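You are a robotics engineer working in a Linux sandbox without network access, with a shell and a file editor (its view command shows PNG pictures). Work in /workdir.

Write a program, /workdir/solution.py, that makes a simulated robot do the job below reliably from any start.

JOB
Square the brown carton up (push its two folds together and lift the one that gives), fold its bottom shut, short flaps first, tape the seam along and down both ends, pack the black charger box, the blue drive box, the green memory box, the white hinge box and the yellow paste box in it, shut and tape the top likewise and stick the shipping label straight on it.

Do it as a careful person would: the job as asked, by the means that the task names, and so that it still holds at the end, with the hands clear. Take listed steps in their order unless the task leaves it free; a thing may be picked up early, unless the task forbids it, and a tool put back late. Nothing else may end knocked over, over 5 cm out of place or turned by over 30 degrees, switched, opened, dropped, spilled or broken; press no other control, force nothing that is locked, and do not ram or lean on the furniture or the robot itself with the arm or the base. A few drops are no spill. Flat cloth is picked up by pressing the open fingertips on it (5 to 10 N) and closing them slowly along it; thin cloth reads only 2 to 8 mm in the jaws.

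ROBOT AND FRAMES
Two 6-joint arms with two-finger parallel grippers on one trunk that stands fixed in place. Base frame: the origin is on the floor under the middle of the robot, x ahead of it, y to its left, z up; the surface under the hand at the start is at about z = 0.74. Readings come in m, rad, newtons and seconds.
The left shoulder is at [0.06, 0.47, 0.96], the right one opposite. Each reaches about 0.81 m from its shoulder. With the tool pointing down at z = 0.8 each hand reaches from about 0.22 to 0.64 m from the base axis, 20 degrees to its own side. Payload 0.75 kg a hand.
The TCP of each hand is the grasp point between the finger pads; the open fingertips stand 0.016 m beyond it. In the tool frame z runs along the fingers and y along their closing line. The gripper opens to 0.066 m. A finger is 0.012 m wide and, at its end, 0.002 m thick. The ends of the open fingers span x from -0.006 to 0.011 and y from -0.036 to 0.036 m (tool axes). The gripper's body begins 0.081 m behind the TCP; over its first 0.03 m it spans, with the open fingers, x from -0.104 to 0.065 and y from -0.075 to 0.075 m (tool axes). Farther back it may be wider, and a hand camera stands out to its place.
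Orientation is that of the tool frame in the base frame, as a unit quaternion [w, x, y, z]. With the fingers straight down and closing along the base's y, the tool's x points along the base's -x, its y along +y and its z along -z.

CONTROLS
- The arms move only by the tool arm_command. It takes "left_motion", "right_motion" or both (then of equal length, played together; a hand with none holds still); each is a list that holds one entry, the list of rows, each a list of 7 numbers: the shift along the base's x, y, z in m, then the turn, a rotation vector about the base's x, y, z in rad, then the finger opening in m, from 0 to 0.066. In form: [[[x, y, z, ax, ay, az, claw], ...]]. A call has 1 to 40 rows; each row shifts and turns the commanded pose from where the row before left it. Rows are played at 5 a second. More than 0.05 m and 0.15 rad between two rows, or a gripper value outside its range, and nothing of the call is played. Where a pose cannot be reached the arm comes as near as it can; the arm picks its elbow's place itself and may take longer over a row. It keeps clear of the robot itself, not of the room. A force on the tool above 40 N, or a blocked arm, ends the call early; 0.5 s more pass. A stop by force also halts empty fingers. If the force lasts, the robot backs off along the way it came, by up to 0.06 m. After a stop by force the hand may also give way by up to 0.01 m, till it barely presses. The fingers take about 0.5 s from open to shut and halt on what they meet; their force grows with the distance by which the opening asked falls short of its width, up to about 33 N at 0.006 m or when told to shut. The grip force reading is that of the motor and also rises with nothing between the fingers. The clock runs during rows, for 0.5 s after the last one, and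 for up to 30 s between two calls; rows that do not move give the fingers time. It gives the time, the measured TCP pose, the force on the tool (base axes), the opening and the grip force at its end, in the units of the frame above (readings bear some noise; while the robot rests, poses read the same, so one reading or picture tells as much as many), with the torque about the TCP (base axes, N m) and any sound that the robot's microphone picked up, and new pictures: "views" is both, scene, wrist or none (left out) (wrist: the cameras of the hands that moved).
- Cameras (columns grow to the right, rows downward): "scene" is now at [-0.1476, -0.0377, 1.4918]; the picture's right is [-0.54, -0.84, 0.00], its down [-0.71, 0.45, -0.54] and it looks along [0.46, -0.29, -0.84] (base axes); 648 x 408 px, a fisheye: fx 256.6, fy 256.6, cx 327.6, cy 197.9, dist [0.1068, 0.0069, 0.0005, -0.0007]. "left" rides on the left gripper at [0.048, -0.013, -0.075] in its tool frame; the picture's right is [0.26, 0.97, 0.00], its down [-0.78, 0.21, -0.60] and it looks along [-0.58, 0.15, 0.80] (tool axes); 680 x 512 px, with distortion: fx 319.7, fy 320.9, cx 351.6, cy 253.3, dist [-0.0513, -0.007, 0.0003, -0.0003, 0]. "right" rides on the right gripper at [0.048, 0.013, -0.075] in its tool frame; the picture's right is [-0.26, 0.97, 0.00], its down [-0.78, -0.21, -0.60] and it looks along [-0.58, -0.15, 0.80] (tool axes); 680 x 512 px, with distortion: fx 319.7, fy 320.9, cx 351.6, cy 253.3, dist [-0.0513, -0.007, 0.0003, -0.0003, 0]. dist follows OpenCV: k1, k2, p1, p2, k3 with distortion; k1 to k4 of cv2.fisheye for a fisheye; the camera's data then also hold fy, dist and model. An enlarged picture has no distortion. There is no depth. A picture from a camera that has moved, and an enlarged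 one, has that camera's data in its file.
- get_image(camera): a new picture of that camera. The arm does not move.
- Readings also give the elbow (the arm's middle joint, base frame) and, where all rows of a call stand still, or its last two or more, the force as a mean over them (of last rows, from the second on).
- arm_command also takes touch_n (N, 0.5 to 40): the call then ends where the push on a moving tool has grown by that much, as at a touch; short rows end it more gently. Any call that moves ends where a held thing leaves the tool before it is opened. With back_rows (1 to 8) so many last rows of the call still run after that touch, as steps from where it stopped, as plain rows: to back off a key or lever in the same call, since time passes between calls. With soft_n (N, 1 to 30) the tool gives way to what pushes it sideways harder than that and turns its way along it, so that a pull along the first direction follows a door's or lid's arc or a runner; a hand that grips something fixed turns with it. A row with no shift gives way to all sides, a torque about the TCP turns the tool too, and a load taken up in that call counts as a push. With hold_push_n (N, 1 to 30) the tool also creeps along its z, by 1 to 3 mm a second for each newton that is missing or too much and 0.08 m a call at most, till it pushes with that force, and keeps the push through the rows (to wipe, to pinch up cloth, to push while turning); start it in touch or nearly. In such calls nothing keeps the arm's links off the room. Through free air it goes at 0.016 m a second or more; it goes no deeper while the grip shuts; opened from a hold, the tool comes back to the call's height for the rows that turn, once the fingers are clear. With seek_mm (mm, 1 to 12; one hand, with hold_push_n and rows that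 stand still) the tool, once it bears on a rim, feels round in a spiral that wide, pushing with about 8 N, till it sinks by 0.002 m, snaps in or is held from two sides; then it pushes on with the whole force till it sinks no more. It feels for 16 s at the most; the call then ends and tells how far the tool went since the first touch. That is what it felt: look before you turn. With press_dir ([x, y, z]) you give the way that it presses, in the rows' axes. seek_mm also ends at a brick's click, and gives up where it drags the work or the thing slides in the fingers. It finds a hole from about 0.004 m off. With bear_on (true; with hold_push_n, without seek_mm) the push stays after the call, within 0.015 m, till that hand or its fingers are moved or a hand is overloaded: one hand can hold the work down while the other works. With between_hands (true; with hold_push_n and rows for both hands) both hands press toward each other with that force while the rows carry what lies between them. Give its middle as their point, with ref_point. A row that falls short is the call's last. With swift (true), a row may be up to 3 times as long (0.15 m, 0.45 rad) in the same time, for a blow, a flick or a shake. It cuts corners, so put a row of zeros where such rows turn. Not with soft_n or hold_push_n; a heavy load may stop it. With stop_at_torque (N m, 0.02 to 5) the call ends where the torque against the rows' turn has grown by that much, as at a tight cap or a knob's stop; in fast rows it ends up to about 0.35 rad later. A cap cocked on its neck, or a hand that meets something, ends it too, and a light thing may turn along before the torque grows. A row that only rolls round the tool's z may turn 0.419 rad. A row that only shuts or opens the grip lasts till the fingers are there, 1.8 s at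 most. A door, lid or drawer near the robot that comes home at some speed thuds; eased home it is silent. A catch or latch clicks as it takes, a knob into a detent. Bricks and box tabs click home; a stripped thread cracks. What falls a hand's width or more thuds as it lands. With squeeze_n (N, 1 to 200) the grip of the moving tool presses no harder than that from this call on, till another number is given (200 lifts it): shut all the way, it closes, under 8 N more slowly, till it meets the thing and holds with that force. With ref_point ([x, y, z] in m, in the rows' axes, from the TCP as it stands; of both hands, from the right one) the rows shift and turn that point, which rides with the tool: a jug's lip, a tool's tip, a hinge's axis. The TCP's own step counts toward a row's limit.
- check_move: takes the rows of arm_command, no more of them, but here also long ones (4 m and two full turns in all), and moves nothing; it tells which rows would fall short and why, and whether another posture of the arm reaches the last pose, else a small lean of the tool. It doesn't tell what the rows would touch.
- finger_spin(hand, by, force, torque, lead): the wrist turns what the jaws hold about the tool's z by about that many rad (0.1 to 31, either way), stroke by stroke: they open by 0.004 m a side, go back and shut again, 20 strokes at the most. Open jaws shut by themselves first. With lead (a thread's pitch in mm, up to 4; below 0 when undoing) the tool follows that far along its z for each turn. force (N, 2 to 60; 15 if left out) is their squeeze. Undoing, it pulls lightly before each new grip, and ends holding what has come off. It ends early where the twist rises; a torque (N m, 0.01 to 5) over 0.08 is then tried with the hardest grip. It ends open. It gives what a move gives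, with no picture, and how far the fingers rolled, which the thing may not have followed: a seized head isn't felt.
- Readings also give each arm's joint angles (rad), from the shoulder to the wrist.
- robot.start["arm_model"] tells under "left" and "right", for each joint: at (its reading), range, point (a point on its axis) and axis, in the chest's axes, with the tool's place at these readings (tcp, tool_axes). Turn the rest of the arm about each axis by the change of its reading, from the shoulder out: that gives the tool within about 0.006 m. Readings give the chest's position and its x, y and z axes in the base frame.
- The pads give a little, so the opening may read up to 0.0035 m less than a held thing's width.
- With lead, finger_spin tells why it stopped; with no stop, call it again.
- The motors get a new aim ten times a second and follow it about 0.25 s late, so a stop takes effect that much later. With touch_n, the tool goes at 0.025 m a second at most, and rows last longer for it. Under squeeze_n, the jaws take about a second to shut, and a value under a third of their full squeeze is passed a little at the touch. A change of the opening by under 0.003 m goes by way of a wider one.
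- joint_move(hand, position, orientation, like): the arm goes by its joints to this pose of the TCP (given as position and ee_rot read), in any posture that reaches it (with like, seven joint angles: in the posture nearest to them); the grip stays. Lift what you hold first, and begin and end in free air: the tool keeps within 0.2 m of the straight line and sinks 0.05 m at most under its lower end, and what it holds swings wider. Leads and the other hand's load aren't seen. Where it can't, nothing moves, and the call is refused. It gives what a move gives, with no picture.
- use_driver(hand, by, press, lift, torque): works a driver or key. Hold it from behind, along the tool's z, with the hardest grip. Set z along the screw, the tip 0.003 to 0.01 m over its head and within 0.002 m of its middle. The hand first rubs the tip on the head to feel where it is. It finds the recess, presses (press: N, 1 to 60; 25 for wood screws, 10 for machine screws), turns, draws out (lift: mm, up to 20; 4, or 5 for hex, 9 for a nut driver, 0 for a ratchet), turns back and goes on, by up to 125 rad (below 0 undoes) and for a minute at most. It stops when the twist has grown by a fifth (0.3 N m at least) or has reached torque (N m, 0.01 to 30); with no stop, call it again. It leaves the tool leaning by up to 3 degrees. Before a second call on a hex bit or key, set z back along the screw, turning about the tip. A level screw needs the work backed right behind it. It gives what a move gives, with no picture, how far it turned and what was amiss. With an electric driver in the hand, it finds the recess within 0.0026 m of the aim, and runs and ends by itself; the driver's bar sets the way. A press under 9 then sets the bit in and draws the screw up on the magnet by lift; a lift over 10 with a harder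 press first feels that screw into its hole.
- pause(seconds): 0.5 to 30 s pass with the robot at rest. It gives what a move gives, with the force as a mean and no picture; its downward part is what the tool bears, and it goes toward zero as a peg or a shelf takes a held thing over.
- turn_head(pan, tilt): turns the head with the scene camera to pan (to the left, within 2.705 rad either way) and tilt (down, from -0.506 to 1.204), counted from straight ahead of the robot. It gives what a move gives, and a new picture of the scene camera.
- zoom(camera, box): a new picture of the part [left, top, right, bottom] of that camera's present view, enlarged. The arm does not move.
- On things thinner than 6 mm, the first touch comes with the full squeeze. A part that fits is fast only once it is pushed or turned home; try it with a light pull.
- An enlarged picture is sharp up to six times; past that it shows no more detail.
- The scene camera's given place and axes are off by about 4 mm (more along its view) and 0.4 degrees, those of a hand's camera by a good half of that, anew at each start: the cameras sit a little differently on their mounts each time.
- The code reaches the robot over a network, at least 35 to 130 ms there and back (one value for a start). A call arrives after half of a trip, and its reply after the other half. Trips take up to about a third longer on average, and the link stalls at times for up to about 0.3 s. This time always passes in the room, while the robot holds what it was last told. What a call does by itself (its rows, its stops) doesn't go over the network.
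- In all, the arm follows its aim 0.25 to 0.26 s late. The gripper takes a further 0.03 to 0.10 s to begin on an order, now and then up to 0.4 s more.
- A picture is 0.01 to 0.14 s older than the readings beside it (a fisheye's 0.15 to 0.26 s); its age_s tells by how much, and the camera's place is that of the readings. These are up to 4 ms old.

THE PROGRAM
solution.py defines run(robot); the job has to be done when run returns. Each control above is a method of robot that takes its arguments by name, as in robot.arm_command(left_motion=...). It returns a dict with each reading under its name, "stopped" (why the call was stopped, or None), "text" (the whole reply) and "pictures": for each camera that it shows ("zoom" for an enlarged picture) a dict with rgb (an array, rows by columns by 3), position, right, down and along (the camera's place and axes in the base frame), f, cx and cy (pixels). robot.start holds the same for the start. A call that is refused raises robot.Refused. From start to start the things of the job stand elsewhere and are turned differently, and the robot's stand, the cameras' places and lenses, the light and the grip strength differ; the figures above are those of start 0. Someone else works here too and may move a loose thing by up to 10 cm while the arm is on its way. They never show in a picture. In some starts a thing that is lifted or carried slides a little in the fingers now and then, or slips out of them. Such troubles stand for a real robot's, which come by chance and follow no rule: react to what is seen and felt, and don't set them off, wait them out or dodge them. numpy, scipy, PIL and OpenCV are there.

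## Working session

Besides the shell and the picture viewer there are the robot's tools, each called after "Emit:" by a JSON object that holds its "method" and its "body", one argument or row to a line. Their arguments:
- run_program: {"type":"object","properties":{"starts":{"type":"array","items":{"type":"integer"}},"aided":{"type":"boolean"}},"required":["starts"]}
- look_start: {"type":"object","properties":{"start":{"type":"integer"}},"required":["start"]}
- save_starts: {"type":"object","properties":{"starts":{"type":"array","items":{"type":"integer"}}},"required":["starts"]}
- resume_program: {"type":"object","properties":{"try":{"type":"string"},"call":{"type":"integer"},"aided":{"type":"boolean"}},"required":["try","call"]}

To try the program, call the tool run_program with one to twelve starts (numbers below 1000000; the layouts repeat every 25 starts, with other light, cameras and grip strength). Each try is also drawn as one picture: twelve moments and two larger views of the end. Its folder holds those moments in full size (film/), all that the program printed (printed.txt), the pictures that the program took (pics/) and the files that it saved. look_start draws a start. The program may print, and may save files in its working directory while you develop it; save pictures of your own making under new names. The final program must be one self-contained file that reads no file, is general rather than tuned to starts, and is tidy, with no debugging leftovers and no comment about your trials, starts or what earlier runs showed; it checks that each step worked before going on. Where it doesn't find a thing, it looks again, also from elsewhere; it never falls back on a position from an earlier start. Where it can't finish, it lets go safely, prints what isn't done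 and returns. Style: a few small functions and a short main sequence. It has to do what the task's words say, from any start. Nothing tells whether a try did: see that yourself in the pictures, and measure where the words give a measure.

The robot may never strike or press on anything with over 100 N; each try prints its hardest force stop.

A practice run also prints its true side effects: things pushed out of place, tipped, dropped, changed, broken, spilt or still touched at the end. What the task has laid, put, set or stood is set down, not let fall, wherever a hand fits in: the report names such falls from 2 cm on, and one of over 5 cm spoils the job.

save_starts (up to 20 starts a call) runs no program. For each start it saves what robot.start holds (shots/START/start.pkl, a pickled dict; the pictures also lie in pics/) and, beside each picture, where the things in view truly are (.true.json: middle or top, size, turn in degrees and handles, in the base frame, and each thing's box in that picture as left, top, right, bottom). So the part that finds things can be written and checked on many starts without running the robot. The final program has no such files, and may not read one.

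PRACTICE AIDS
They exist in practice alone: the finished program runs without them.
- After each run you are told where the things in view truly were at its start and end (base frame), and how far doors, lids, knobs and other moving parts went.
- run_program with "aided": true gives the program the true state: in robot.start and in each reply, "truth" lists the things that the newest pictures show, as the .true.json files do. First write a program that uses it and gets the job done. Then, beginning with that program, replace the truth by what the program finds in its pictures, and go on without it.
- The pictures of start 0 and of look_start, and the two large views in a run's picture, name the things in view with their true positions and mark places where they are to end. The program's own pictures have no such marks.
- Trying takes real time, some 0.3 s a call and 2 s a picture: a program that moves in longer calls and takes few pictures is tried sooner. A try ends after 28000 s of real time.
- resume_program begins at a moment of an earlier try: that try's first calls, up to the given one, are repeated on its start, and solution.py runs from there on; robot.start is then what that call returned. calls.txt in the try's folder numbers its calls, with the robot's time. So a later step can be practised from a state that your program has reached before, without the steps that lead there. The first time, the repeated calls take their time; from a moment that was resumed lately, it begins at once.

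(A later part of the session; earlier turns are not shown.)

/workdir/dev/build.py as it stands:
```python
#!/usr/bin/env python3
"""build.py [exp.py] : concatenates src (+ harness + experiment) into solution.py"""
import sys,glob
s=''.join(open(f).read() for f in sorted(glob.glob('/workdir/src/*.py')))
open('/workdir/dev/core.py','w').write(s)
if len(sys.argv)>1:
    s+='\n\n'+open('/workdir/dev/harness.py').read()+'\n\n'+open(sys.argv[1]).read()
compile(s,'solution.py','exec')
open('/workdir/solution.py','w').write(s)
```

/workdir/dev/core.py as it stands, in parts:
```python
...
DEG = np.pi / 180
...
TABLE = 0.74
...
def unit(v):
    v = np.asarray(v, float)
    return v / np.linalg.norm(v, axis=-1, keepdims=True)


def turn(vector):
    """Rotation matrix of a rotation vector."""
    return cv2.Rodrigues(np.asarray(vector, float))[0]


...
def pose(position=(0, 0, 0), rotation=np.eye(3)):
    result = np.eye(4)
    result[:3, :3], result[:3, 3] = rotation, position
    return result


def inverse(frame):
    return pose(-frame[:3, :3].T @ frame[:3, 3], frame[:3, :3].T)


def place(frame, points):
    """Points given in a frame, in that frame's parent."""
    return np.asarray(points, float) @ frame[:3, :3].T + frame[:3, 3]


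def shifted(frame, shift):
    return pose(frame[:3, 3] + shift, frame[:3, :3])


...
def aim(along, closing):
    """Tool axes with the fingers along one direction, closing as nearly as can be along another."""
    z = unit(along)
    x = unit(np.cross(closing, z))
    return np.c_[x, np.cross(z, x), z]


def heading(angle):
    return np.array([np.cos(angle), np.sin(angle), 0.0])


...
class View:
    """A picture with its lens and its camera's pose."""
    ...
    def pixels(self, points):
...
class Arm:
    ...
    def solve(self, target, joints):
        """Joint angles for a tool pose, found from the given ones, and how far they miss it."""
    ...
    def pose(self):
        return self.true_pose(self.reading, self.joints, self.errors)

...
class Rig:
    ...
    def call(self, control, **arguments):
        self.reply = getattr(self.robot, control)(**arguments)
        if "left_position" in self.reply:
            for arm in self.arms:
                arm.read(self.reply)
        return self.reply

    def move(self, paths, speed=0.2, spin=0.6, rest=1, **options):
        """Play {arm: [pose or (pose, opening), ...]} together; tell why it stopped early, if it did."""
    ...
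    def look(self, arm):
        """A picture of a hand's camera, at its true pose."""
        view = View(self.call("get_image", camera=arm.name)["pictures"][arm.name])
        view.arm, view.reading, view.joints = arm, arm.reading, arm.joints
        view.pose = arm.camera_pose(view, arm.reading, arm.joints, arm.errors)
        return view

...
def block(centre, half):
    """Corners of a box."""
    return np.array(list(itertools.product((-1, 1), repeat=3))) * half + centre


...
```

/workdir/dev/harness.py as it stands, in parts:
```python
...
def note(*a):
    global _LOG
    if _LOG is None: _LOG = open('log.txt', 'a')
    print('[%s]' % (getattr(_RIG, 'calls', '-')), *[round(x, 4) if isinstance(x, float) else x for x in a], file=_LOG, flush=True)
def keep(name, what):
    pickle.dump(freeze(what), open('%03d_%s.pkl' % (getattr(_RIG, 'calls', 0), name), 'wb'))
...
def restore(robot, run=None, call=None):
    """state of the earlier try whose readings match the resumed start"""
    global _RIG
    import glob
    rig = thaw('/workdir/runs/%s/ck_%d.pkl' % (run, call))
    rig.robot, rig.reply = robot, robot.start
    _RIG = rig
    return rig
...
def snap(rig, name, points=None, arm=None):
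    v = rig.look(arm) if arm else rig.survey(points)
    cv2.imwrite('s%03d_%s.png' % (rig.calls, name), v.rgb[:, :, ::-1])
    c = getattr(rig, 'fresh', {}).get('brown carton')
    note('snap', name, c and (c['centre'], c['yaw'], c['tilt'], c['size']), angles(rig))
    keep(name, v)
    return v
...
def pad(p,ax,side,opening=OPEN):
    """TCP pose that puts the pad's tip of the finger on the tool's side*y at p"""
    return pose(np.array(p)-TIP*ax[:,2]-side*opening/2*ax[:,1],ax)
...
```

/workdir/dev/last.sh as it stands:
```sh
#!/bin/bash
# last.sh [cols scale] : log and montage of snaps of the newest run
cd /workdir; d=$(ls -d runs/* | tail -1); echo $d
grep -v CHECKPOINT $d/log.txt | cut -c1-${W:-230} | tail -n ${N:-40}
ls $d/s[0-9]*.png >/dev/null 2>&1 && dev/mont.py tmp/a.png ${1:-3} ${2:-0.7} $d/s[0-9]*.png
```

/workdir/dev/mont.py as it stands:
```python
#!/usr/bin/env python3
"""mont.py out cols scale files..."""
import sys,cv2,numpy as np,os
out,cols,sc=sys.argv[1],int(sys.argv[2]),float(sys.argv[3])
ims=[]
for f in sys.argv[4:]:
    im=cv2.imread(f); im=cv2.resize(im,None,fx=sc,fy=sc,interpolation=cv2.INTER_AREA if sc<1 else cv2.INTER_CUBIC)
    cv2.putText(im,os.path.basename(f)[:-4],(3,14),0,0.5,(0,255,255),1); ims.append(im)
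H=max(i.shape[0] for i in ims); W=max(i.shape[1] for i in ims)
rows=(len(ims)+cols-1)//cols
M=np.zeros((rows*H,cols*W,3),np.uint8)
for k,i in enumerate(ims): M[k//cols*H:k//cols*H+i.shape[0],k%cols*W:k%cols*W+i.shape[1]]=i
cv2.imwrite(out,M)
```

Emit:
{"method": "resume_program", "body": {
  "try": "013_start19",
  "call": 61,
  "aided": true
}}

```text
start 19: the program ran to its end; ended at 127 s after 18 calls; force stops 0; side effects: sp carton right is still touched; sp carton front bottom is still touched; picture: runs/015_start19/film.png
truly, at the start (base frame, m): brown carton middle [0.46, -0.025, 0.742], turned -90.0 degrees; black charger box middle [0.313, 0.214, 0.758], turned -87.0 degrees; brown carton inside top [0.415, -0.025, 0.833], turned -90.0 degrees; blue drive box middle [0.425, 0.274, 0.751], turned 50.0 degrees; green memory box middle [0.642, 0.118, 0.749], turned -72.0 degrees; white hinge box middle [0.668, -0.095, 0.754], turned 164.0 degrees; yellow paste box middle [0.648, -0.287, 0.751], turned -82.0 degrees; shipping label middle [0.558, 0.25, 0.815], turned -90.0 degrees; brown carton back bottom flap middle [0.364, -0.205, 0.752], turned to 0.0 degrees (shut 90.0, open 0.0); label feeder middle [0.581, 0.25, 0.777], turned -90.0 degrees; brown carton back wall middle [0.46, -0.205, 0.752], turned to 178.0 degrees (shut 90.0, open 0.0); brown carton front bottom flap middle [0.364, -0.025, 0.742], turned to 0.0 degrees (shut 90.0, open 0.0); brown carton left bottom flap middle [0.368, 0.005, 0.749], turned to 0.0 degrees (shut 90.0, open 0.0); lithium cell middle [0.396, 0.393, 0.755], turned 90.0 degrees; lithium cell middle [0.434, 0.393, 0.755], turned -90.0 degrees; brown carton left wall middle [0.46, 0.005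, 0.749], turned to 2.0 degrees (shut 90.0, open 0.0)
truly, at the end (base frame, m): brown carton middle [0.465, -0.006, 0.742], turned -89.0 degrees; black charger box middle [0.313, 0.214, 0.758], turned -87.0 degrees; brown carton inside top [0.42, -0.007, 0.833], turned -89.0 degrees; blue drive box middle [0.425, 0.274, 0.751], turned 50.0 degrees; green memory box middle [0.642, 0.118, 0.749], turned -72.0 degrees; white hinge box middle [0.668, -0.095, 0.754], turned 164.0 degrees; yellow paste box middle [0.648, -0.287, 0.751], turned -82.0 degrees; shipping label middle [0.558, 0.25, 0.815], turned -90.0 degrees; brown carton front bottom flap middle [0.368, -0.007, 0.742], turned to -0.0 degrees (shut 90.0, open 0.0); brown carton back wall middle [0.465, -0.076, 0.911], turned to 112.8 degrees (shut 90.0, open 0.0); brown carton right wall middle [0.466, -0.163, 0.826], turned to 67.2 degrees (shut 90.0, open 0.0); brown carton right bottom flap middle [0.374, -0.164, 0.826], turned to -0.0 degrees (shut 90.0, open 0.0); brown carton back bottom flap middle [0.369, -0.077, 0.91], turned to 1.5 degrees (shut 90.0, open 0.0); brown carton right top flap middle [0.559, -0.162, 0.826], turned to -0.0 degrees (shut 90.0, open 0.0); brown carton back top flap middle [0.562, -0.075, 0.911], turned to 0.0 degrees (shut 90.0, open 0.0); brown carton left bottom flap middle [0.371, 0.079, 0.827], turned to 0.4 degrees (shut 90.0, open 0.0)
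truly, parts that move: brown carton back bottom flap turns from 90 (shut) to 0 (open) degrees: 0 at the start, 0 to 1.5 on the way, 1.5 at the end; brown carton back wall turns from 90 (shut) to 0 (open) degrees: 178 at the start, 48.6 to 178 on the way, 112.8 at the end; brown carton front bottom flap turns from 90 (shut) to 0 (open) degrees: 0 at the start, 0 to 0.2 on the way, -0 at the end; brown carton left bottom flap turns from 90 (shut) to 0 (open) degrees: 0 at the start, 0 to 0.4 on the way, 0.4 at the end; brown carton left wall turns from 90 (shut) to 0 (open) degrees: 2 at the start, 2 to 131.4 on the way, 131.4 at the end; brown carton right wall turns from 90 (shut) to 0 (open) degrees: 28 at the start, 28 to 131.4 on the way, 67.2 at the end; brown carton right bottom flap turns from 90 (shut) to 0 (open) degrees: -0 at the start, -0 to -0 on the way, -0 at the end; brown carton right top flap turns from 90 (shut) to 0 (open) degrees: -0 at the start, -0 to -0 on the way, -0 at the end
```

```bash
cd /workdir; dev/last.sh 3 0.6
```

```text
runs/015_start19
[62] t100  L p[ 0.321 -0.062  0.75 ] e[ 5  0 13] r1.2 F[ 0 -1  5] w0.0 q[ 1.3  1.1  1.1 -1.   1.   0.4] 
[63] snap tilt ([0.467, -0.016, 0.742], -90.0, 0, [0.24, 0.101, 0.004]) {'fbf': 0, 'rw': 28, 'bw': 151, 'lbf': 0, 'rbf': 0, 'bbf': 0, 'rtf': 0, 'btf': 0}
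[64] t103  R p[ 0.434 -0.214  0.907] e[  7 -10  -8] r1.7 F[-1 -3 -3] w66.1 q[0.4 0.3 1.7 0.5 0.9 0.3] 
[65] snap a60 ([0.465, -0.006, 0.742], -89.0, 0, [0.24, 0.101, 0.004]) {'fbf': 0, 'rw': 54, 'bw': 126, 'rbf': 0, 'bbf': 1, 'lbf': 0, 'rtf': 0, 'btf': 0}
[66] t106  R p[ 0.435 -0.123  0.936] e[ 8 -9 -2] r1.7 F[-4 -5  0] w66.1 q[0.6 0.4 1.5 0.4 1.  0.6] 
[67] snap a90 ([0.465, -0.006, 0.742], -89.0, 0, [0.24, 0.101, 0.004]) {'fbf': 0, 'bw': 94, 'rw': 85, 'rbf': 0, 'bbf': 1, 'btf': 0, 'rtf': 0, 'lbf': 0}
[68] t108  R p[ 0.434 -0.178  0.919] e[ 7 -3 -9] r1.3 F[ 5  2 -2] w66.1 q[0.5 0.3 1.6 0.5 1.  0.4] 
[69] snap b70 ([0.465, -0.006, 0.742], -89.0, 0, [0.24, 0.101, 0.004]) {'fbf': 0, 'bw': 113, 'rw': 66, 'rbf': 0, 'bbf': 1, 'rtf': 0, 'btf': 0, 'lbf': 0}
[70] t111  R p[ 0.431 -0.242  0.88 ] e[ 4 -2 -6] r0.9 F[4 2 0] w66.1 q[0.4 0.3 1.8 0.5 0.9 0.2] 
[71] snap b45 ([0.465, -0.006, 0.742], -89.0, 0, [0.24, 0.101, 0.004]) {'fbf': 0, 'rw': 41, 'bw': 138, 'rbf': 0, 'bbf': 1, 'lbf': 0, 'rtf': 0, 'btf': 0}
[72] t116  R p[ 0.435 -0.059  0.924] e[ 8 -7 -4] r1.8 F[-4 -5 -1] w66.1 q[0.7 0.5 1.3 0.4 1.  0.7] 
[73] snap a110 ([0.465, -0.006, 0.742], -89.0, 0, [0.24, 0.101, 0.004]) {'fbf': 0, 'rbf': 0, 'bw': 71, 'rw': 108, 'bbf': 1, 'rtf': 0, 'btf': 0, 'lw': 108}
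[74] t119  R p[ 0.433 -0.175  0.92 ] e[ 6  0 -8] r1.0 F[ 5  3 -1] w66.1 q[0.5 0.3 1.6 0.5 1.  0.4] 
[75] snap b70 ([0.465, -0.006, 0.742], -89.0, 0, [0.24, 0.101, 0.004]) {'fbf': 0, 'bw': 112, 'rw': 67, 'rbf': 0, 'bbf': 1, 'rtf': 0, 'btf': 0, 'lbf': 0}
[76] t123  R p[ 0.434 -0.004  0.891] e[ 7 -6 -5] r1.7 F[-5 -6  0] w66.1 q[0.8 0.7 1.1 0.3 1.  0.8] 
[77] snap a130 ([0.465, -0.006, 0.742], -89.0, 0, [0.24, 0.101, 0.004]) {'fbf': 0, 'rbf': 0, 'rw': 131, 'bw': 48, 'bbf': 1, 'rtf': 0, 'btf': 0, 'lw': 131}
[78] t127  R p[ 0.432 -0.175  0.92 ] e[ 5  0 -7] r0.8 F[5 3 0] w66.1 q[0.5 0.3 1.6 0.5 1.  0.4] 
[79] snap b70 ([0.465, -0.006, 0.742], -89.0, 0, [0.24, 0.101, 0.004]) {'fbf': 0, 'bw': 112, 'rw': 67, 'rbf': 0, 'bbf': 1, 'rtf': 0, 'btf': 0, 'lbf': 0}
```

View /workdir/tmp/a.png

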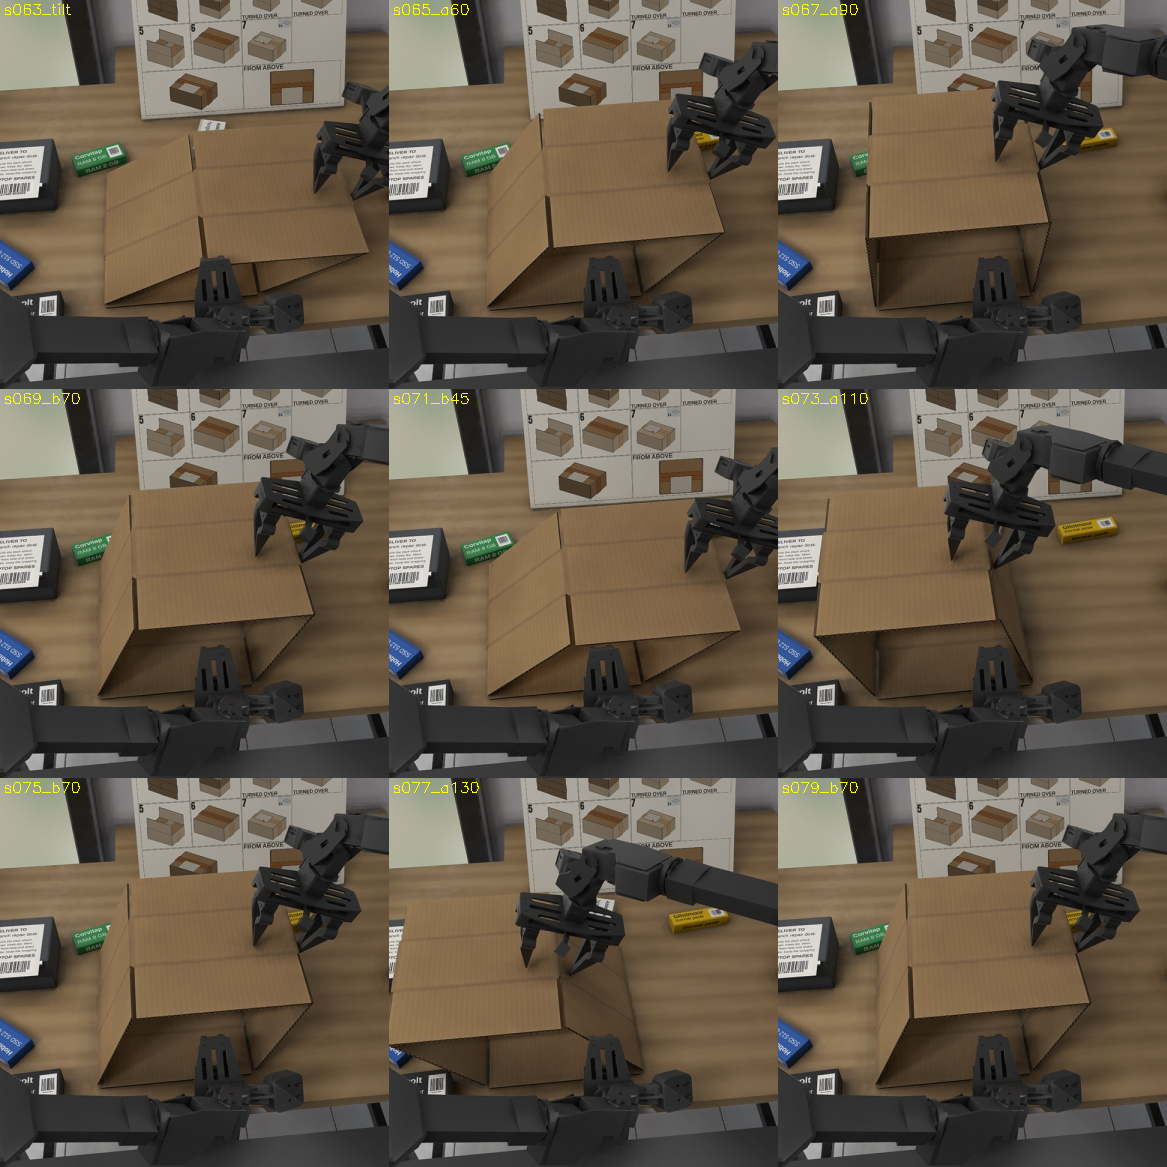

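```bash
cd /workdir
cat > dev/e.py <<'E'
def run(robot):
    rig=restore(robot,'015_start19',77); L,R=rig.arms
    c=np.array([0.467,-0.021,TABLE]); ALL=block([0.45,-0.05,0.84],[0.14,0.24,0.1])
    aR=aim([0,np.sin(22*DEG),-np.cos(22*DEG)],Y)
    B=c+[-0.04,-0.12,0.0035]
    def at(a): return pad(B+0.18*np.array([0,-np.cos(a*DEG),np.sin(a*DEG)])+[0,0.003,-0.012],aR,-1)
    def go(a0,a1): rig.move({R:[at(a) for a in np.linspace(a0,a1,6)[1:]]},speed=0.1,rest=2)
    rig.call('pause',seconds=30); rig.call('pause',seconds=30)
    last=130
    for a in (70,50,30,10):
        go(last,a); last=a; snap(rig,'b%d'%a,ALL)
    rig.call('pause',seconds=30); snap(rig,'w',ALL)
E
dev/build.py dev/e.py
```

```text
(no output)
```

Emit:
{"method": "resume_program", "body": {
  "try": "015_start19",
  "call": 77,
  "aided": true
}}

```text
start 19: the program ran to its end; ended at 225 s after 12 calls; force stops 0; side effects: sp carton back is still touched; sp carton front bottom is still touched; picture: runs/016_start19/film.png
truly, at the start (base frame, m): brown carton middle [0.46, -0.025, 0.742], turned -90.0 degrees; black charger box middle [0.313, 0.214, 0.758], turned -87.0 degrees; brown carton inside top [0.415, -0.025, 0.833], turned -90.0 degrees; blue drive box middle [0.425, 0.274, 0.751], turned 50.0 degrees; green memory box middle [0.642, 0.118, 0.749], turned -72.0 degrees; white hinge box middle [0.668, -0.095, 0.754], turned 164.0 degrees; yellow paste box middle [0.648, -0.287, 0.751], turned -82.0 degrees; shipping label middle [0.558, 0.25, 0.815], turned -90.0 degrees; brown carton back bottom flap middle [0.364, -0.205, 0.752], turned to 0.0 degrees (shut 90.0, open 0.0); label feeder middle [0.581, 0.25, 0.777], turned -90.0 degrees; brown carton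 back wall middle [0.46, -0.205, 0.752], turned to 178.0 degrees (shut 90.0, open 0.0); brown carton front bottom flap middle [0.364, -0.025, 0.742], turned to 0.0 degrees (shut 90.0, open 0.0); brown carton left bottom flap middle [0.368, 0.005, 0.749], turned to 0.0 degrees (shut 90.0, open 0.0); lithium cell middle [0.396, 0.393, 0.755], turned 90.0 degrees; lithium cell middle [0.434, 0.393, 0.755], turned -90.0 degrees; brown carton left wall middle [0.46, 0.005, 0.749], turned to 2.0 degrees (shut 90.0, open 0.0)
truly, at the end (base frame, m): brown carton middle [0.465, -0.006, 0.742], turned -89.0 degrees; black charger box middle [0.313, 0.214, 0.758], turned -87.0 degrees; brown carton inside top [0.42, -0.007, 0.834], turned -89.0 degrees; blue drive box middle [0.425, 0.274, 0.751], turned 50.0 degrees; green memory box middle [0.642, 0.118, 0.749], turned -72.0 degrees; white hinge box middle [0.668, -0.095, 0.754], turned 164.0 degrees; yellow paste box middle [0.648, -0.287, 0.751], turned -82.0 degrees; shipping label middle [0.558, 0.25, 0.815], turned -90.0 degrees; brown carton front bottom flap middle [0.368, -0.007, 0.742], turned to -0.0 degrees (shut 90.0, open 0.0); brown carton right wall middle [0.467, -0.214, 0.764], turned to 14.4 degrees (shut 90.0, open 0.0); brown carton right bottom flap middle [0.374, -0.215, 0.764], turned to -0.1 degrees (shut 90.0, open 0.0); brown carton left bottom flap middle [0.372, 0.026, 0.768], turned to 0.3 degrees (shut 90.0, open 0.0); brown carton back wall middle [0.466, -0.181, 0.79], turned to 165.6 degrees (shut 90.0, open 0.0); brown carton back bottom flap middle [0.37, -0.182, 0.79], turned to 0.9 degrees (shut 90.0, open 0.0); brown carton right top flap middle [0.559, -0.213, 0.764], turned to -0.0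 degrees (shut 90.0, open 0.0); brown carton left wall middle [0.464, 0.027, 0.768], turned to 14.4 degrees (shut 90.0, open 0.0)
truly, parts that move: brown carton back bottom flap turns from 90 (shut) to 0 (open) degrees: 0 at the start, 0 to 1.5 on the way, 0.9 at the end; brown carton back wall turns from 90 (shut) to 0 (open) degrees: 178 at the start, 47.6 to 178 on the way, 165.6 at the end; brown carton front bottom flap turns from 90 (shut) to 0 (open) degrees: 0 at the start, 0 to 0.2 on the way, -0 at the end; brown carton left bottom flap turns from 90 (shut) to 0 (open) degrees: 0 at the start, 0 to 0.4 on the way, 0.3 at the end; brown carton left wall turns from 90 (shut) to 0 (open) degrees: 2 at the start, 2 to 132.4 on the way, 14.4 at the end; brown carton right wall turns from 90 (shut) to 0 (open) degrees: 28 at the start, 14.4 to 132.4 on the way, 14.4 at the end; brown carton right bottom flap turns from 90 (shut) to 0 (open) degrees: -0 at the start, -0.1 to -0 on the way, -0.1 at the end; brown carton right top flap turns from 90 (shut) to 0 (open) degrees: -0 at the start, -0 to -0 on the way, -0 at the end
```

```bash
cd /workdir; dev/last.sh 3 0.6 | grep snap
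```

```text
[81] snap b70 ([0.465, -0.006, 0.742], -89.0, 0, [0.24, 0.101, 0.004]) {'fbf': 0, 'rw': 73, 'rbf': 0, 'bw': 107, 'bbf': 1, 'rtf': 0, 'btf': 0, 'lbf': 0}
[83] snap b50 ([0.465, -0.006, 0.742], -89.0, 0, [0.24, 0.101, 0.004]) {'fbf': 0, 'rw': 53, 'rbf': 0, 'bw': 126, 'bbf': 1, 'lbf': 0, 'rtf': 0, 'btf': 0}
[85] snap b30 ([0.465, -0.006, 0.742], -89.0, 0, [0.24, 0.101, 0.004]) {'fbf': 0, 'rw': 35, 'rbf': 0, 'bw': 144, 'lbf': 0, 'bbf': 1, 'rtf': 0, 'btf': 0}
[87] snap b10 ([0.465, -0.006, 0.742], -89.0, 0, [0.24, 0.101, 0.004]) {'fbf': 0, 'rw': 15, 'lbf': 0, 'rbf': 0, 'bw': 164, 'bbf': 0, 'rtf': 0, 'btf': 0}
[89] snap w ([0.465, -0.006, 0.742], -89.0, 0, [0.24, 0.101, 0.004]) {'fbf': 0, 'rw': 14, 'rbf': 0, 'lbf': 0, 'bw': 165, 'bbf': 0, 'rtf': 0, 'lw': 14}
```

```bash
cd /workdir; cat > dev/e.py <<'E'
def run(robot):
    rig=restore(robot,'015_start19',77); L,R=rig.arms
    c=np.array([0.467,-0.021,TABLE]); ALL=block([0.45,-0.05,0.84],[0.14,0.24,0.1])
    aR=aim([0,1,-0.8],Y)
    B=c+[-0.04,-0.12,0.0035]
    def at(a): return pad(B+0.165*np.array([0,-np.cos(a*DEG),np.sin(a*DEG)])+[0,0.012,0.005],aR,-1)
    def go(a0,a1): rig.move({R:[at(a) for a in np.linspace(a0,a1,6)[1:]]},speed=0.15,rest=2)
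    rig.move({R:[at(130)]})
    for top,hold in ((130,0),(130,5),(130,10),(130,30),(150,0),(150,10)):
        go(130 if hold==0 and top==130 else 40,top)
        if hold: rig.call('pause',seconds=hold)
        snap(rig,'t%d_%d'%(top,hold),ALL)
        go(top,40); snap(rig,'b',ALL)
    rig.call('pause',seconds=30); snap(rig,'w',ALL)
E
dev/build.py dev/e.py
```

```text
(no output)
```

Emit:
{"method": "resume_program", "body": {
  "try": "015_start19",
  "call": 77,
  "aided": true
}}

```text
start 19: the program ran to its end; ended at 253 s after 31 calls; force stops 1, the hardest at 54 N; side effects: sp carton front bottom is still touched; picture: runs/017_start19/film.png
truly, at the start (base frame, m): brown carton middle [0.46, -0.025, 0.742], turned -90.0 degrees; black charger box middle [0.313, 0.214, 0.758], turned -87.0 degrees; brown carton inside top [0.415, -0.025, 0.833], turned -90.0 degrees; blue drive box middle [0.425, 0.274, 0.751], turned 50.0 degrees; green memory box middle [0.642, 0.118, 0.749], turned -72.0 degrees; white hinge box middle [0.668, -0.095, 0.754], turned 164.0 degrees; yellow paste box middle [0.648, -0.287, 0.751], turned -82.0 degrees; shipping label middle [0.558, 0.25, 0.815], turned -90.0 degrees; brown carton back bottom flap middle [0.364, -0.205, 0.752], turned to 0.0 degrees (shut 90.0, open 0.0); label feeder middle [0.581, 0.25, 0.777], turned -90.0 degrees; brown carton back wall middle [0.46, -0.205, 0.752], turned to 178.0 degrees (shut 90.0, open 0.0); brown carton front bottom flap middle [0.364, -0.025, 0.742], turned to 0.0 degrees (shut 90.0, open 0.0); brown carton left bottom flap middle [0.368, 0.005, 0.749], turned to 0.0 degrees (shut 90.0, open 0.0); lithium cell middle [0.396, 0.393, 0.755],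 turned 90.0 degrees; lithium cell middle [0.434, 0.393, 0.755], turned -90.0 degrees; brown carton left wall middle [0.46, 0.005, 0.749], turned to 2.0 degrees (shut 90.0, open 0.0)
truly, at the end (base frame, m): brown carton middle [0.496, 0.013, 0.742], turned -99.0 degrees; black charger box middle [0.313, 0.214, 0.758], turned -87.0 degrees; brown carton inside top [0.452, 0.02, 0.834], turned -99.0 degrees; blue drive box middle [0.425, 0.274, 0.751], turned 50.0 degrees; green memory box middle [0.677, 0.123, 0.749], turned -74.0 degrees; white hinge box middle [0.674, -0.095, 0.754], turned 165.0 degrees; yellow paste box middle [0.648, -0.287, 0.751], turned -82.0 degrees; shipping label middle [0.563, 0.261, 0.815], turned -93.0 degrees; brown carton right bottom flap middle [0.386, -0.085, 0.833], turned to -0.5 degrees (shut 90.0, open 0.0); brown carton front bottom flap middle [0.401, 0.029, 0.742], turned to -0.1 degrees (shut 90.0, open 0.0); brown carton right wall middle [0.477, -0.1, 0.834], turned to 94.5 degrees (shut 90.0, open 0.0); brown carton right top flap middle [0.569, -0.115, 0.833], turned to 0.0 degrees (shut 90.0, open 0.0); brown carton back bottom flap middle [0.403, 0.043, 0.924], turned to 1.2 degrees (shut 90.0, open 0.0); brown carton left bottom flap middle [0.426, 0.155, 0.833], turned to 0.3 degrees (shut 90.0, open 0.0); red tape gun middle [0.454, -0.466, 0.769], turned 10.0 degrees; brown carton back wall middle [0.498, 0.027, 0.925], turned to 85.5 degrees (shut 90.0, open 0.0)
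truly, parts that move: brown carton back bottom flap turns from 90 (shut) to 0 (open) degrees: 0 at the start, 0 to 1.5 on the way, 1.2 at the end; brown carton back wall turns from 90 (shut) to 0 (open) degrees: 178 at the start, 45 to 178 on the way, 85.5 at the end; brown carton front bottom flap turns from 90 (shut) to 0 (open) degrees: 0 at the start, -0.1 to 2.4 on the way, -0.1 at the end; brown carton left bottom flap turns from 90 (shut) to 0 (open) degrees: 0 at the start, 0 to 0.4 on the way, 0.3 at the end; brown carton left wall turns from 90 (shut) to 0 (open) degrees: 2 at the start, 2 to 131.4 on the way, 86.3 at the end; brown carton right bottom flap turns from 90 (shut) to 0 (open) degrees: -0 at the start, -0.5 to -0 on the way, -0.5 at the end; brown carton right wall turns from 90 (shut) to 0 (open) degrees: 131.4 at the start, 81.3 to 135 on the way, 94.5 at the end; brown carton right top flap turns from 90 (shut) to 0 (open) degrees: -0 at the start, -0 to -0 on the way, 0 at the end
```

```bash
cd /workdir; dev/last.sh 5 0.4 | grep snap | cut -c1-20,75-
```

```text
[80] snap t130_0 ([0{'fbf': 0, 'rbf': 0, 'rw': 133, 'bw': 46, 'bbf': 1, 'rtf': 0, 'btf': 0, 'ftf': 0}
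[82] snap b ([0.465,': 0, 'rw': 81, 'rbf': 0, 'rtf': 0, 'bbf': 1, 'lbf': 0, 'bw': 98, 'lw': 81}
[85] snap t130_5 ([0{'fbf': 0, 'rbf': 0, 'rw': 130, 'bw': 49, 'bbf': 1, 'rtf': 0, 'btf': 0, 'ftf': 0}
[87] snap b ([0.465,': 0, 'rbf': 0, 'rw': 81, 'rtf': 0, 'bbf': 1, 'lbf': 0, 'bw': 98, 'lw': 81}
[90] snap t130_10 ([ {'fbf': 0, 'rbf': 0, 'rw': 130, 'bw': 49, 'bbf': 1, 'rtf': 0, 'btf': 0, 'ftf': 0}
[92] snap b ([0.465,': 0, 'rbf': 0, 'rw': 81, 'rtf': 0, 'bbf': 1, 'lbf': 0, 'bw': 98, 'lw': 81}
[95] snap t130_30 ([ {'fbf': 0, 'rbf': 0, 'rw': 130, 'bw': 49, 'bbf': 1, 'rtf': 0, 'btf': 0, 'ftf': 0}
[97] snap b ([0.465,': 0, 'rbf': 0, 'rw': 81, 'rtf': 0, 'bbf': 1, 'lbf': 0, 'bw': 98, 'lw': 81}
[99] snap t150_0 ([0rbf': 0, 'fbf': 1, 'rw': 135, 'bw': 45, 'bbf': 1, 'rtf': 0, 'btf': -1, 'ftf': 0}
[101] snap b ([0.482: 0, 'rbf': 0, 'rw': 86, 'bbf': 1, 'rtf': 0, 'lbf': 0, 'bw': 93, 'lw': 86}
[104] snap t150_10 ( {'rbf': 0, 'rw': 135, 'fbf': 2, 'bw': 45, 'bbf': 1, 'rtf': 0, 'btf': -1, 'ftf': 0}
[106] snap b ([0.496': 0, 'fbf': 0, 'rw': 94, 'rtf': 0, 'bbf': 1, 'lbf': 0, 'bw': 85}
[108] snap w ([0.496': 0, 'fbf': 0, 'rw': 94, 'rtf': 0, 'bbf': 1, 'lbf': 0, 'bw': 85}
```

View /workdir/tmp/a.png

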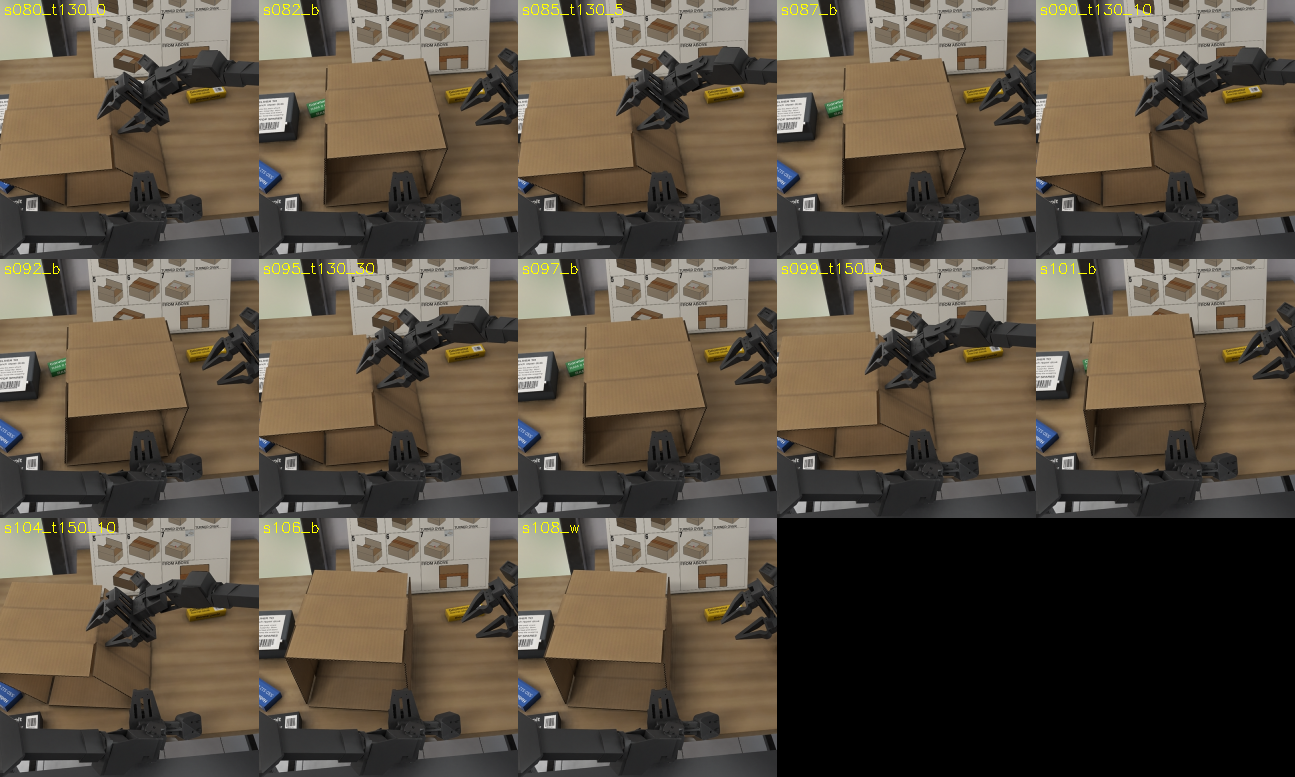

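```bash
cd /workdir; ls runs/007_start19 runs/003_start0 runs/004_start0 | grep -v '^$' | tr '\n' ' '; ls runs/007_start19/pics | tr '\n' ' '
```

```text
runs/003_start0: calls.txt film film.png pics printed.txt solution.py runs/004_start0: calls.txt film film.png pics printed.txt solution.py runs/007_start19: 032_calibration.pkl 035_side.pkl 038_front.pkl 041_shut.pkl 044_flat.pkl 046_down.pkl calls.txt ck_43.pkl ck_48.pkl film film.png log.txt pics printed.txt s035_side.png s038_front.png s041_shut.png s044_flat.png s046_down.png solution.py 000_left.json 000_left.png 000_right.json 000_right.png 000_scene.json 000_scene.png 003_left.json 003_left.png 004_right.json 004_right.png 007_left.json 007_left.png 008_right.json 008_right.png 010_left.json 010_left.png 011_right.json 011_right.png 014_left.json 014_left.png 015_right.json 015_right.png 017_left.json 017_left.png 018_right.json 018_right.png 021_left.json 021_left.png 022_right.json 022_right.png 025_left.json 025_left.png 026_right.json 026_right.png 028_left.json 028_left.png 029_right.json 029_right.png 032_scene.json 032_scene.png 033_zoom.json 033_zoom.png 034_zoom.json 034_zoom.png 035_zoom.json 035_zoom.png 036_zoom.json 036_zoom.png 037_zoom.json 037_zoom.png 041_zoom.json 041_zoom.png 045_zoom.json 045_zoom.png 049_zoom.json 049_zoom.png 052_zoom.json 052_zoom.png 055_zoom.json 055_zoom.png 
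```

```bash
cd /workdir; cat >> dev/harness.py <<'E'
def seat(arm):
    s=-arm.side
    return pose([0.048,0.013*s,-0.075],Rotation.from_matrix(np.c_[[-0.26*s,0.97,0],[-0.78,-0.21*s,-0.6],[-0.58,-0.15*s,0.8]]).as_matrix())
def viewpose(arm,target,dist,axes):
    """TCP pose with these axes whose camera has the target in the picture's middle-top"""
    c=seat(arm); d=unit(c[:3,2]-0.15*c[:3,1])
    return pose(np.array(target)-axes@(c[:3,3]+dist*d),axes)
def wz(rig,arm,name,pts,v=None):
    v=v or rig.look(arm); u=v.pixels(np.array(pts)).reshape(-1,2); m=(u.max(0)+u.min(0))/2; h=np.ptp(u,axis=0).max()/2
    z=View(rig.call('zoom',camera=arm.name,box=[int(max(0,m[0]-h)),int(max(0,m[1]-h)),int(min(680,m[0]+h)),int(min(512,m[1]+h))])['pictures']['zoom'])
    z.pose=v.pose@inverse(v.told)@z.told
    cv2.imwrite('s%03d_%s.png'%(rig.calls,name),z.rgb[:,:,::-1]); keep(name,z); return z
E
cat > dev/e.py <<'E'
def run(robot):
    rig=restore(robot,'007_start19',43); L,R=rig.arms
    G=pose([0.454,-0.466,TABLE],turn(Z*10*DEG))
    head=place(G,[0.10,0,0.03]); mid=place(G,[0,0,0.03]); hand=place(G,[-0.09,0,0.03])
    def ax(yaw,tilt): return aim(heading(yaw*DEG)*np.sin(tilt*DEG)-Z*np.cos(tilt*DEG),heading((yaw+90)*DEG))
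    for name,p,d,a,h in (('top',mid,0.3,ax(10,-25),0.16),('head',head,0.2,ax(10,-20),0.07),('headL',head,0.22,ax(-80,15),0.06),('headFL',head,0.25,ax(-125,0),0.06),('headR',head,0.22,ax(100,15),0.06),('handle',hand,0.22,ax(100,15),0.08)):
        T=viewpose(R,p,d,a); q,miss=R.solve(T,np.r_[R.joints[:5],-np.arctan2(a[0,1],a[1,1])*-1])
        note(name,T[:3,3],q,miss)
        rig.move({R:[shifted(R.goal,Z*max(0,0.93-R.goal[2,3])),shifted(T,Z*max(0,0.93-T[2,3])),T]},rest=3)
        wz(rig,R,name,block(p,[h*0.9,h*0.8,0.02]))
E
dev/build.py dev/e.py
```

```text
(no output)
```

Emit:
{"method": "resume_program", "body": {
  "try": "007_start19",
  "call": 43
}}

```text
start 19: the program ran to its end; ended at 91 s after 18 calls; force stops 0; side effects: none; picture: runs/018_start19/film.png
truly, at the start (base frame, m): brown carton middle [0.46, -0.025, 0.742], turned -90.0 degrees; black charger box middle [0.313, 0.214, 0.758], turned -87.0 degrees; brown carton inside top [0.415, -0.025, 0.833], turned -90.0 degrees; blue drive box middle [0.425, 0.274, 0.751], turned 50.0 degrees; green memory box middle [0.642, 0.118, 0.749], turned -72.0 degrees; white hinge box middle [0.668, -0.095, 0.754], turned 164.0 degrees; yellow paste box middle [0.648, -0.287, 0.751], turned -82.0 degrees; shipping label middle [0.558, 0.25, 0.815], turned -90.0 degrees; brown carton back bottom flap middle [0.364, -0.205, 0.752], turned to 0.0 degrees (shut 90.0, open 0.0); label feeder middle [0.581, 0.25, 0.777], turned -90.0 degrees; brown carton back wall middle [0.46, -0.205, 0.752], turned to 178.0 degrees (shut 90.0, open 0.0); brown carton front bottom flap middle [0.364, -0.025, 0.742], turned to 0.0 degrees (shut 90.0, open 0.0); brown carton left bottom flap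 middle [0.368, 0.005, 0.749], turned to 0.0 degrees (shut 90.0, open 0.0); lithium cell middle [0.396, 0.393, 0.755], turned 90.0 degrees; lithium cell middle [0.434, 0.393, 0.755], turned -90.0 degrees; brown carton left wall middle [0.46, 0.005, 0.749], turned to 2.0 degrees (shut 90.0, open 0.0)
truly, at the end (base frame, m): brown carton middle [0.46, -0.025, 0.742], turned -90.0 degrees; black charger box middle [0.313, 0.214, 0.758], turned -87.0 degrees; brown carton inside top [0.415, -0.025, 0.833], turned -90.0 degrees; blue drive box middle [0.425, 0.274, 0.751], turned 50.0 degrees; green memory box middle [0.642, 0.118, 0.749], turned -72.0 degrees; white hinge box middle [0.668, -0.095, 0.754], turned 164.0 degrees; yellow paste box middle [0.648, -0.287, 0.751], turned -82.0 degrees; shipping label middle [0.558, 0.25, 0.815], turned -90.0 degrees; red tape gun middle [0.454, -0.466, 0.769], turned 10.0 degrees; brown carton right top flap middle [0.552, -0.235, 0.745], turned to -0.0 degrees (shut 90.0, open 0.0); brown carton back top flap middle [0.556, -0.205, 0.752], turned to 0.0 degrees (shut 90.0, open 0.0); brown carton right wall middle [0.46, -0.235, 0.745], turned to 2.0 degrees (shut 90.0, open 0.0); brown carton back wall middle [0.46, -0.205, 0.752], turned to 178.0 degrees (shut 90.0, open 0.0); lithium cell middle [0.396, 0.477, 0.755], turned -90.0 degrees; lithium cell middle [0.434, 0.477, 0.755], turned -90.0 degrees; brown carton right bottom flap middle [0.368, -0.235, 0.745], turned to -0.0 degrees (shut 90.0, open 0.0)
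truly, parts that move: brown carton back bottom flap turns from 90 (shut) to 0 (open) degrees: 0 at the start, 0 to 0 on the way, 0 at the end; brown carton back wall turns from 90 (shut) to 0 (open) degrees: 178 at the start, 178 to 178 on the way, 178 at the end; brown carton front bottom flap turns from 90 (shut) to 0 (open) degrees: 0 at the start, 0 to 0 on the way, 0 at the end; brown carton left bottom flap turns from 90 (shut) to 0 (open) degrees: 0 at the start, 0 to 0 on the way, 0 at the end; brown carton left wall turns from 90 (shut) to 0 (open) degrees: 2 at the start, 2 to 2 on the way, 2 at the end; brown carton back top flap turns from 90 (shut) to 0 (open) degrees: 0 at the start, 0 to 0 on the way, 0 at the end; brown carton right bottom flap turns from 90 (shut) to 0 (open) degrees: -0 at the start, -0 to -0 on the way, -0 at the end; brown carton right top flap turns from 90 (shut) to 0 (open) degrees: -0 at the start, -0 to -0 on the way, -0 at the end
```

```bash
cd /workdir; dev/last.sh 3 0.9 | cut -c1-150
```

```text
runs/018_start19
[43] top [ 0.449 -0.444  0.979] [ 0.087  0.427  1.305 -0.038  1.845 -0.091] 0.0
[44] t74  R p[ 0.446 -0.447  0.979] e[-3 -3 -1] r0.9 F[-6  0 -2] w66.1 q[ 0.1  0.4  1.3  0.1  1.8 -0. ] 
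[46] head [ 0.545 -0.439  0.88 ] [ 0.078  0.813  0.943 -0.033  1.734 -0.097] 0.0
[47] t77  R p[ 0.542 -0.439  0.88 ] e[-2  0  0] r0.9 F[-3  0  1] w66.1 q[ 0.1  0.8  1.   0.1  1.7 -0.1] 
[49] headL [ 0.551 -0.366  0.871] [ 0.311  0.63   1.291 -0.271  1.267  1.794] 0.0001
[50] t82  R p[ 0.55  -0.367  0.873] e[-1 -1  2] r0.9 F[2 0 1] w66.1 q[ 0.3  0.6  1.3 -0.2  1.2  1.8] 
[52] headFL [ 0.604 -0.404  0.915] [0.121 0.756 0.89  0.001 1.495 2.301] 0.0
[53] t86  R p[ 0.603 -0.404  0.917] e[-1  0  2] r1.6 F[1 0 2] w66.1 q[0.1 0.8 0.9 0.1 1.5 2.4] 
[55] headR [ 0.554 -0.531  0.871] [-0.219  0.659  1.239  0.247  1.352 -2.032] 0.0
[56] t89  R p[ 0.585 -0.45   0.923] e[31 81 52] r88.8 F[6 0 0] w66.1 q[-0.   0.8  0.8  0.1  1.6  3.1]  right hand out of reach, approached as far as t
[58] handle [ 0.366 -0.564  0.871] [-0.43   0.167  2.055  0.243  1.083 -2.308] 0.0
[59] t90  R p[ 0.582 -0.45   0.975] e[216 114 103] r89.1 F[-8  0 -2] w66.1 q[-0.   0.8  0.7  0.1  1.8  3.1]  right hand out of reach, approached as fa
```

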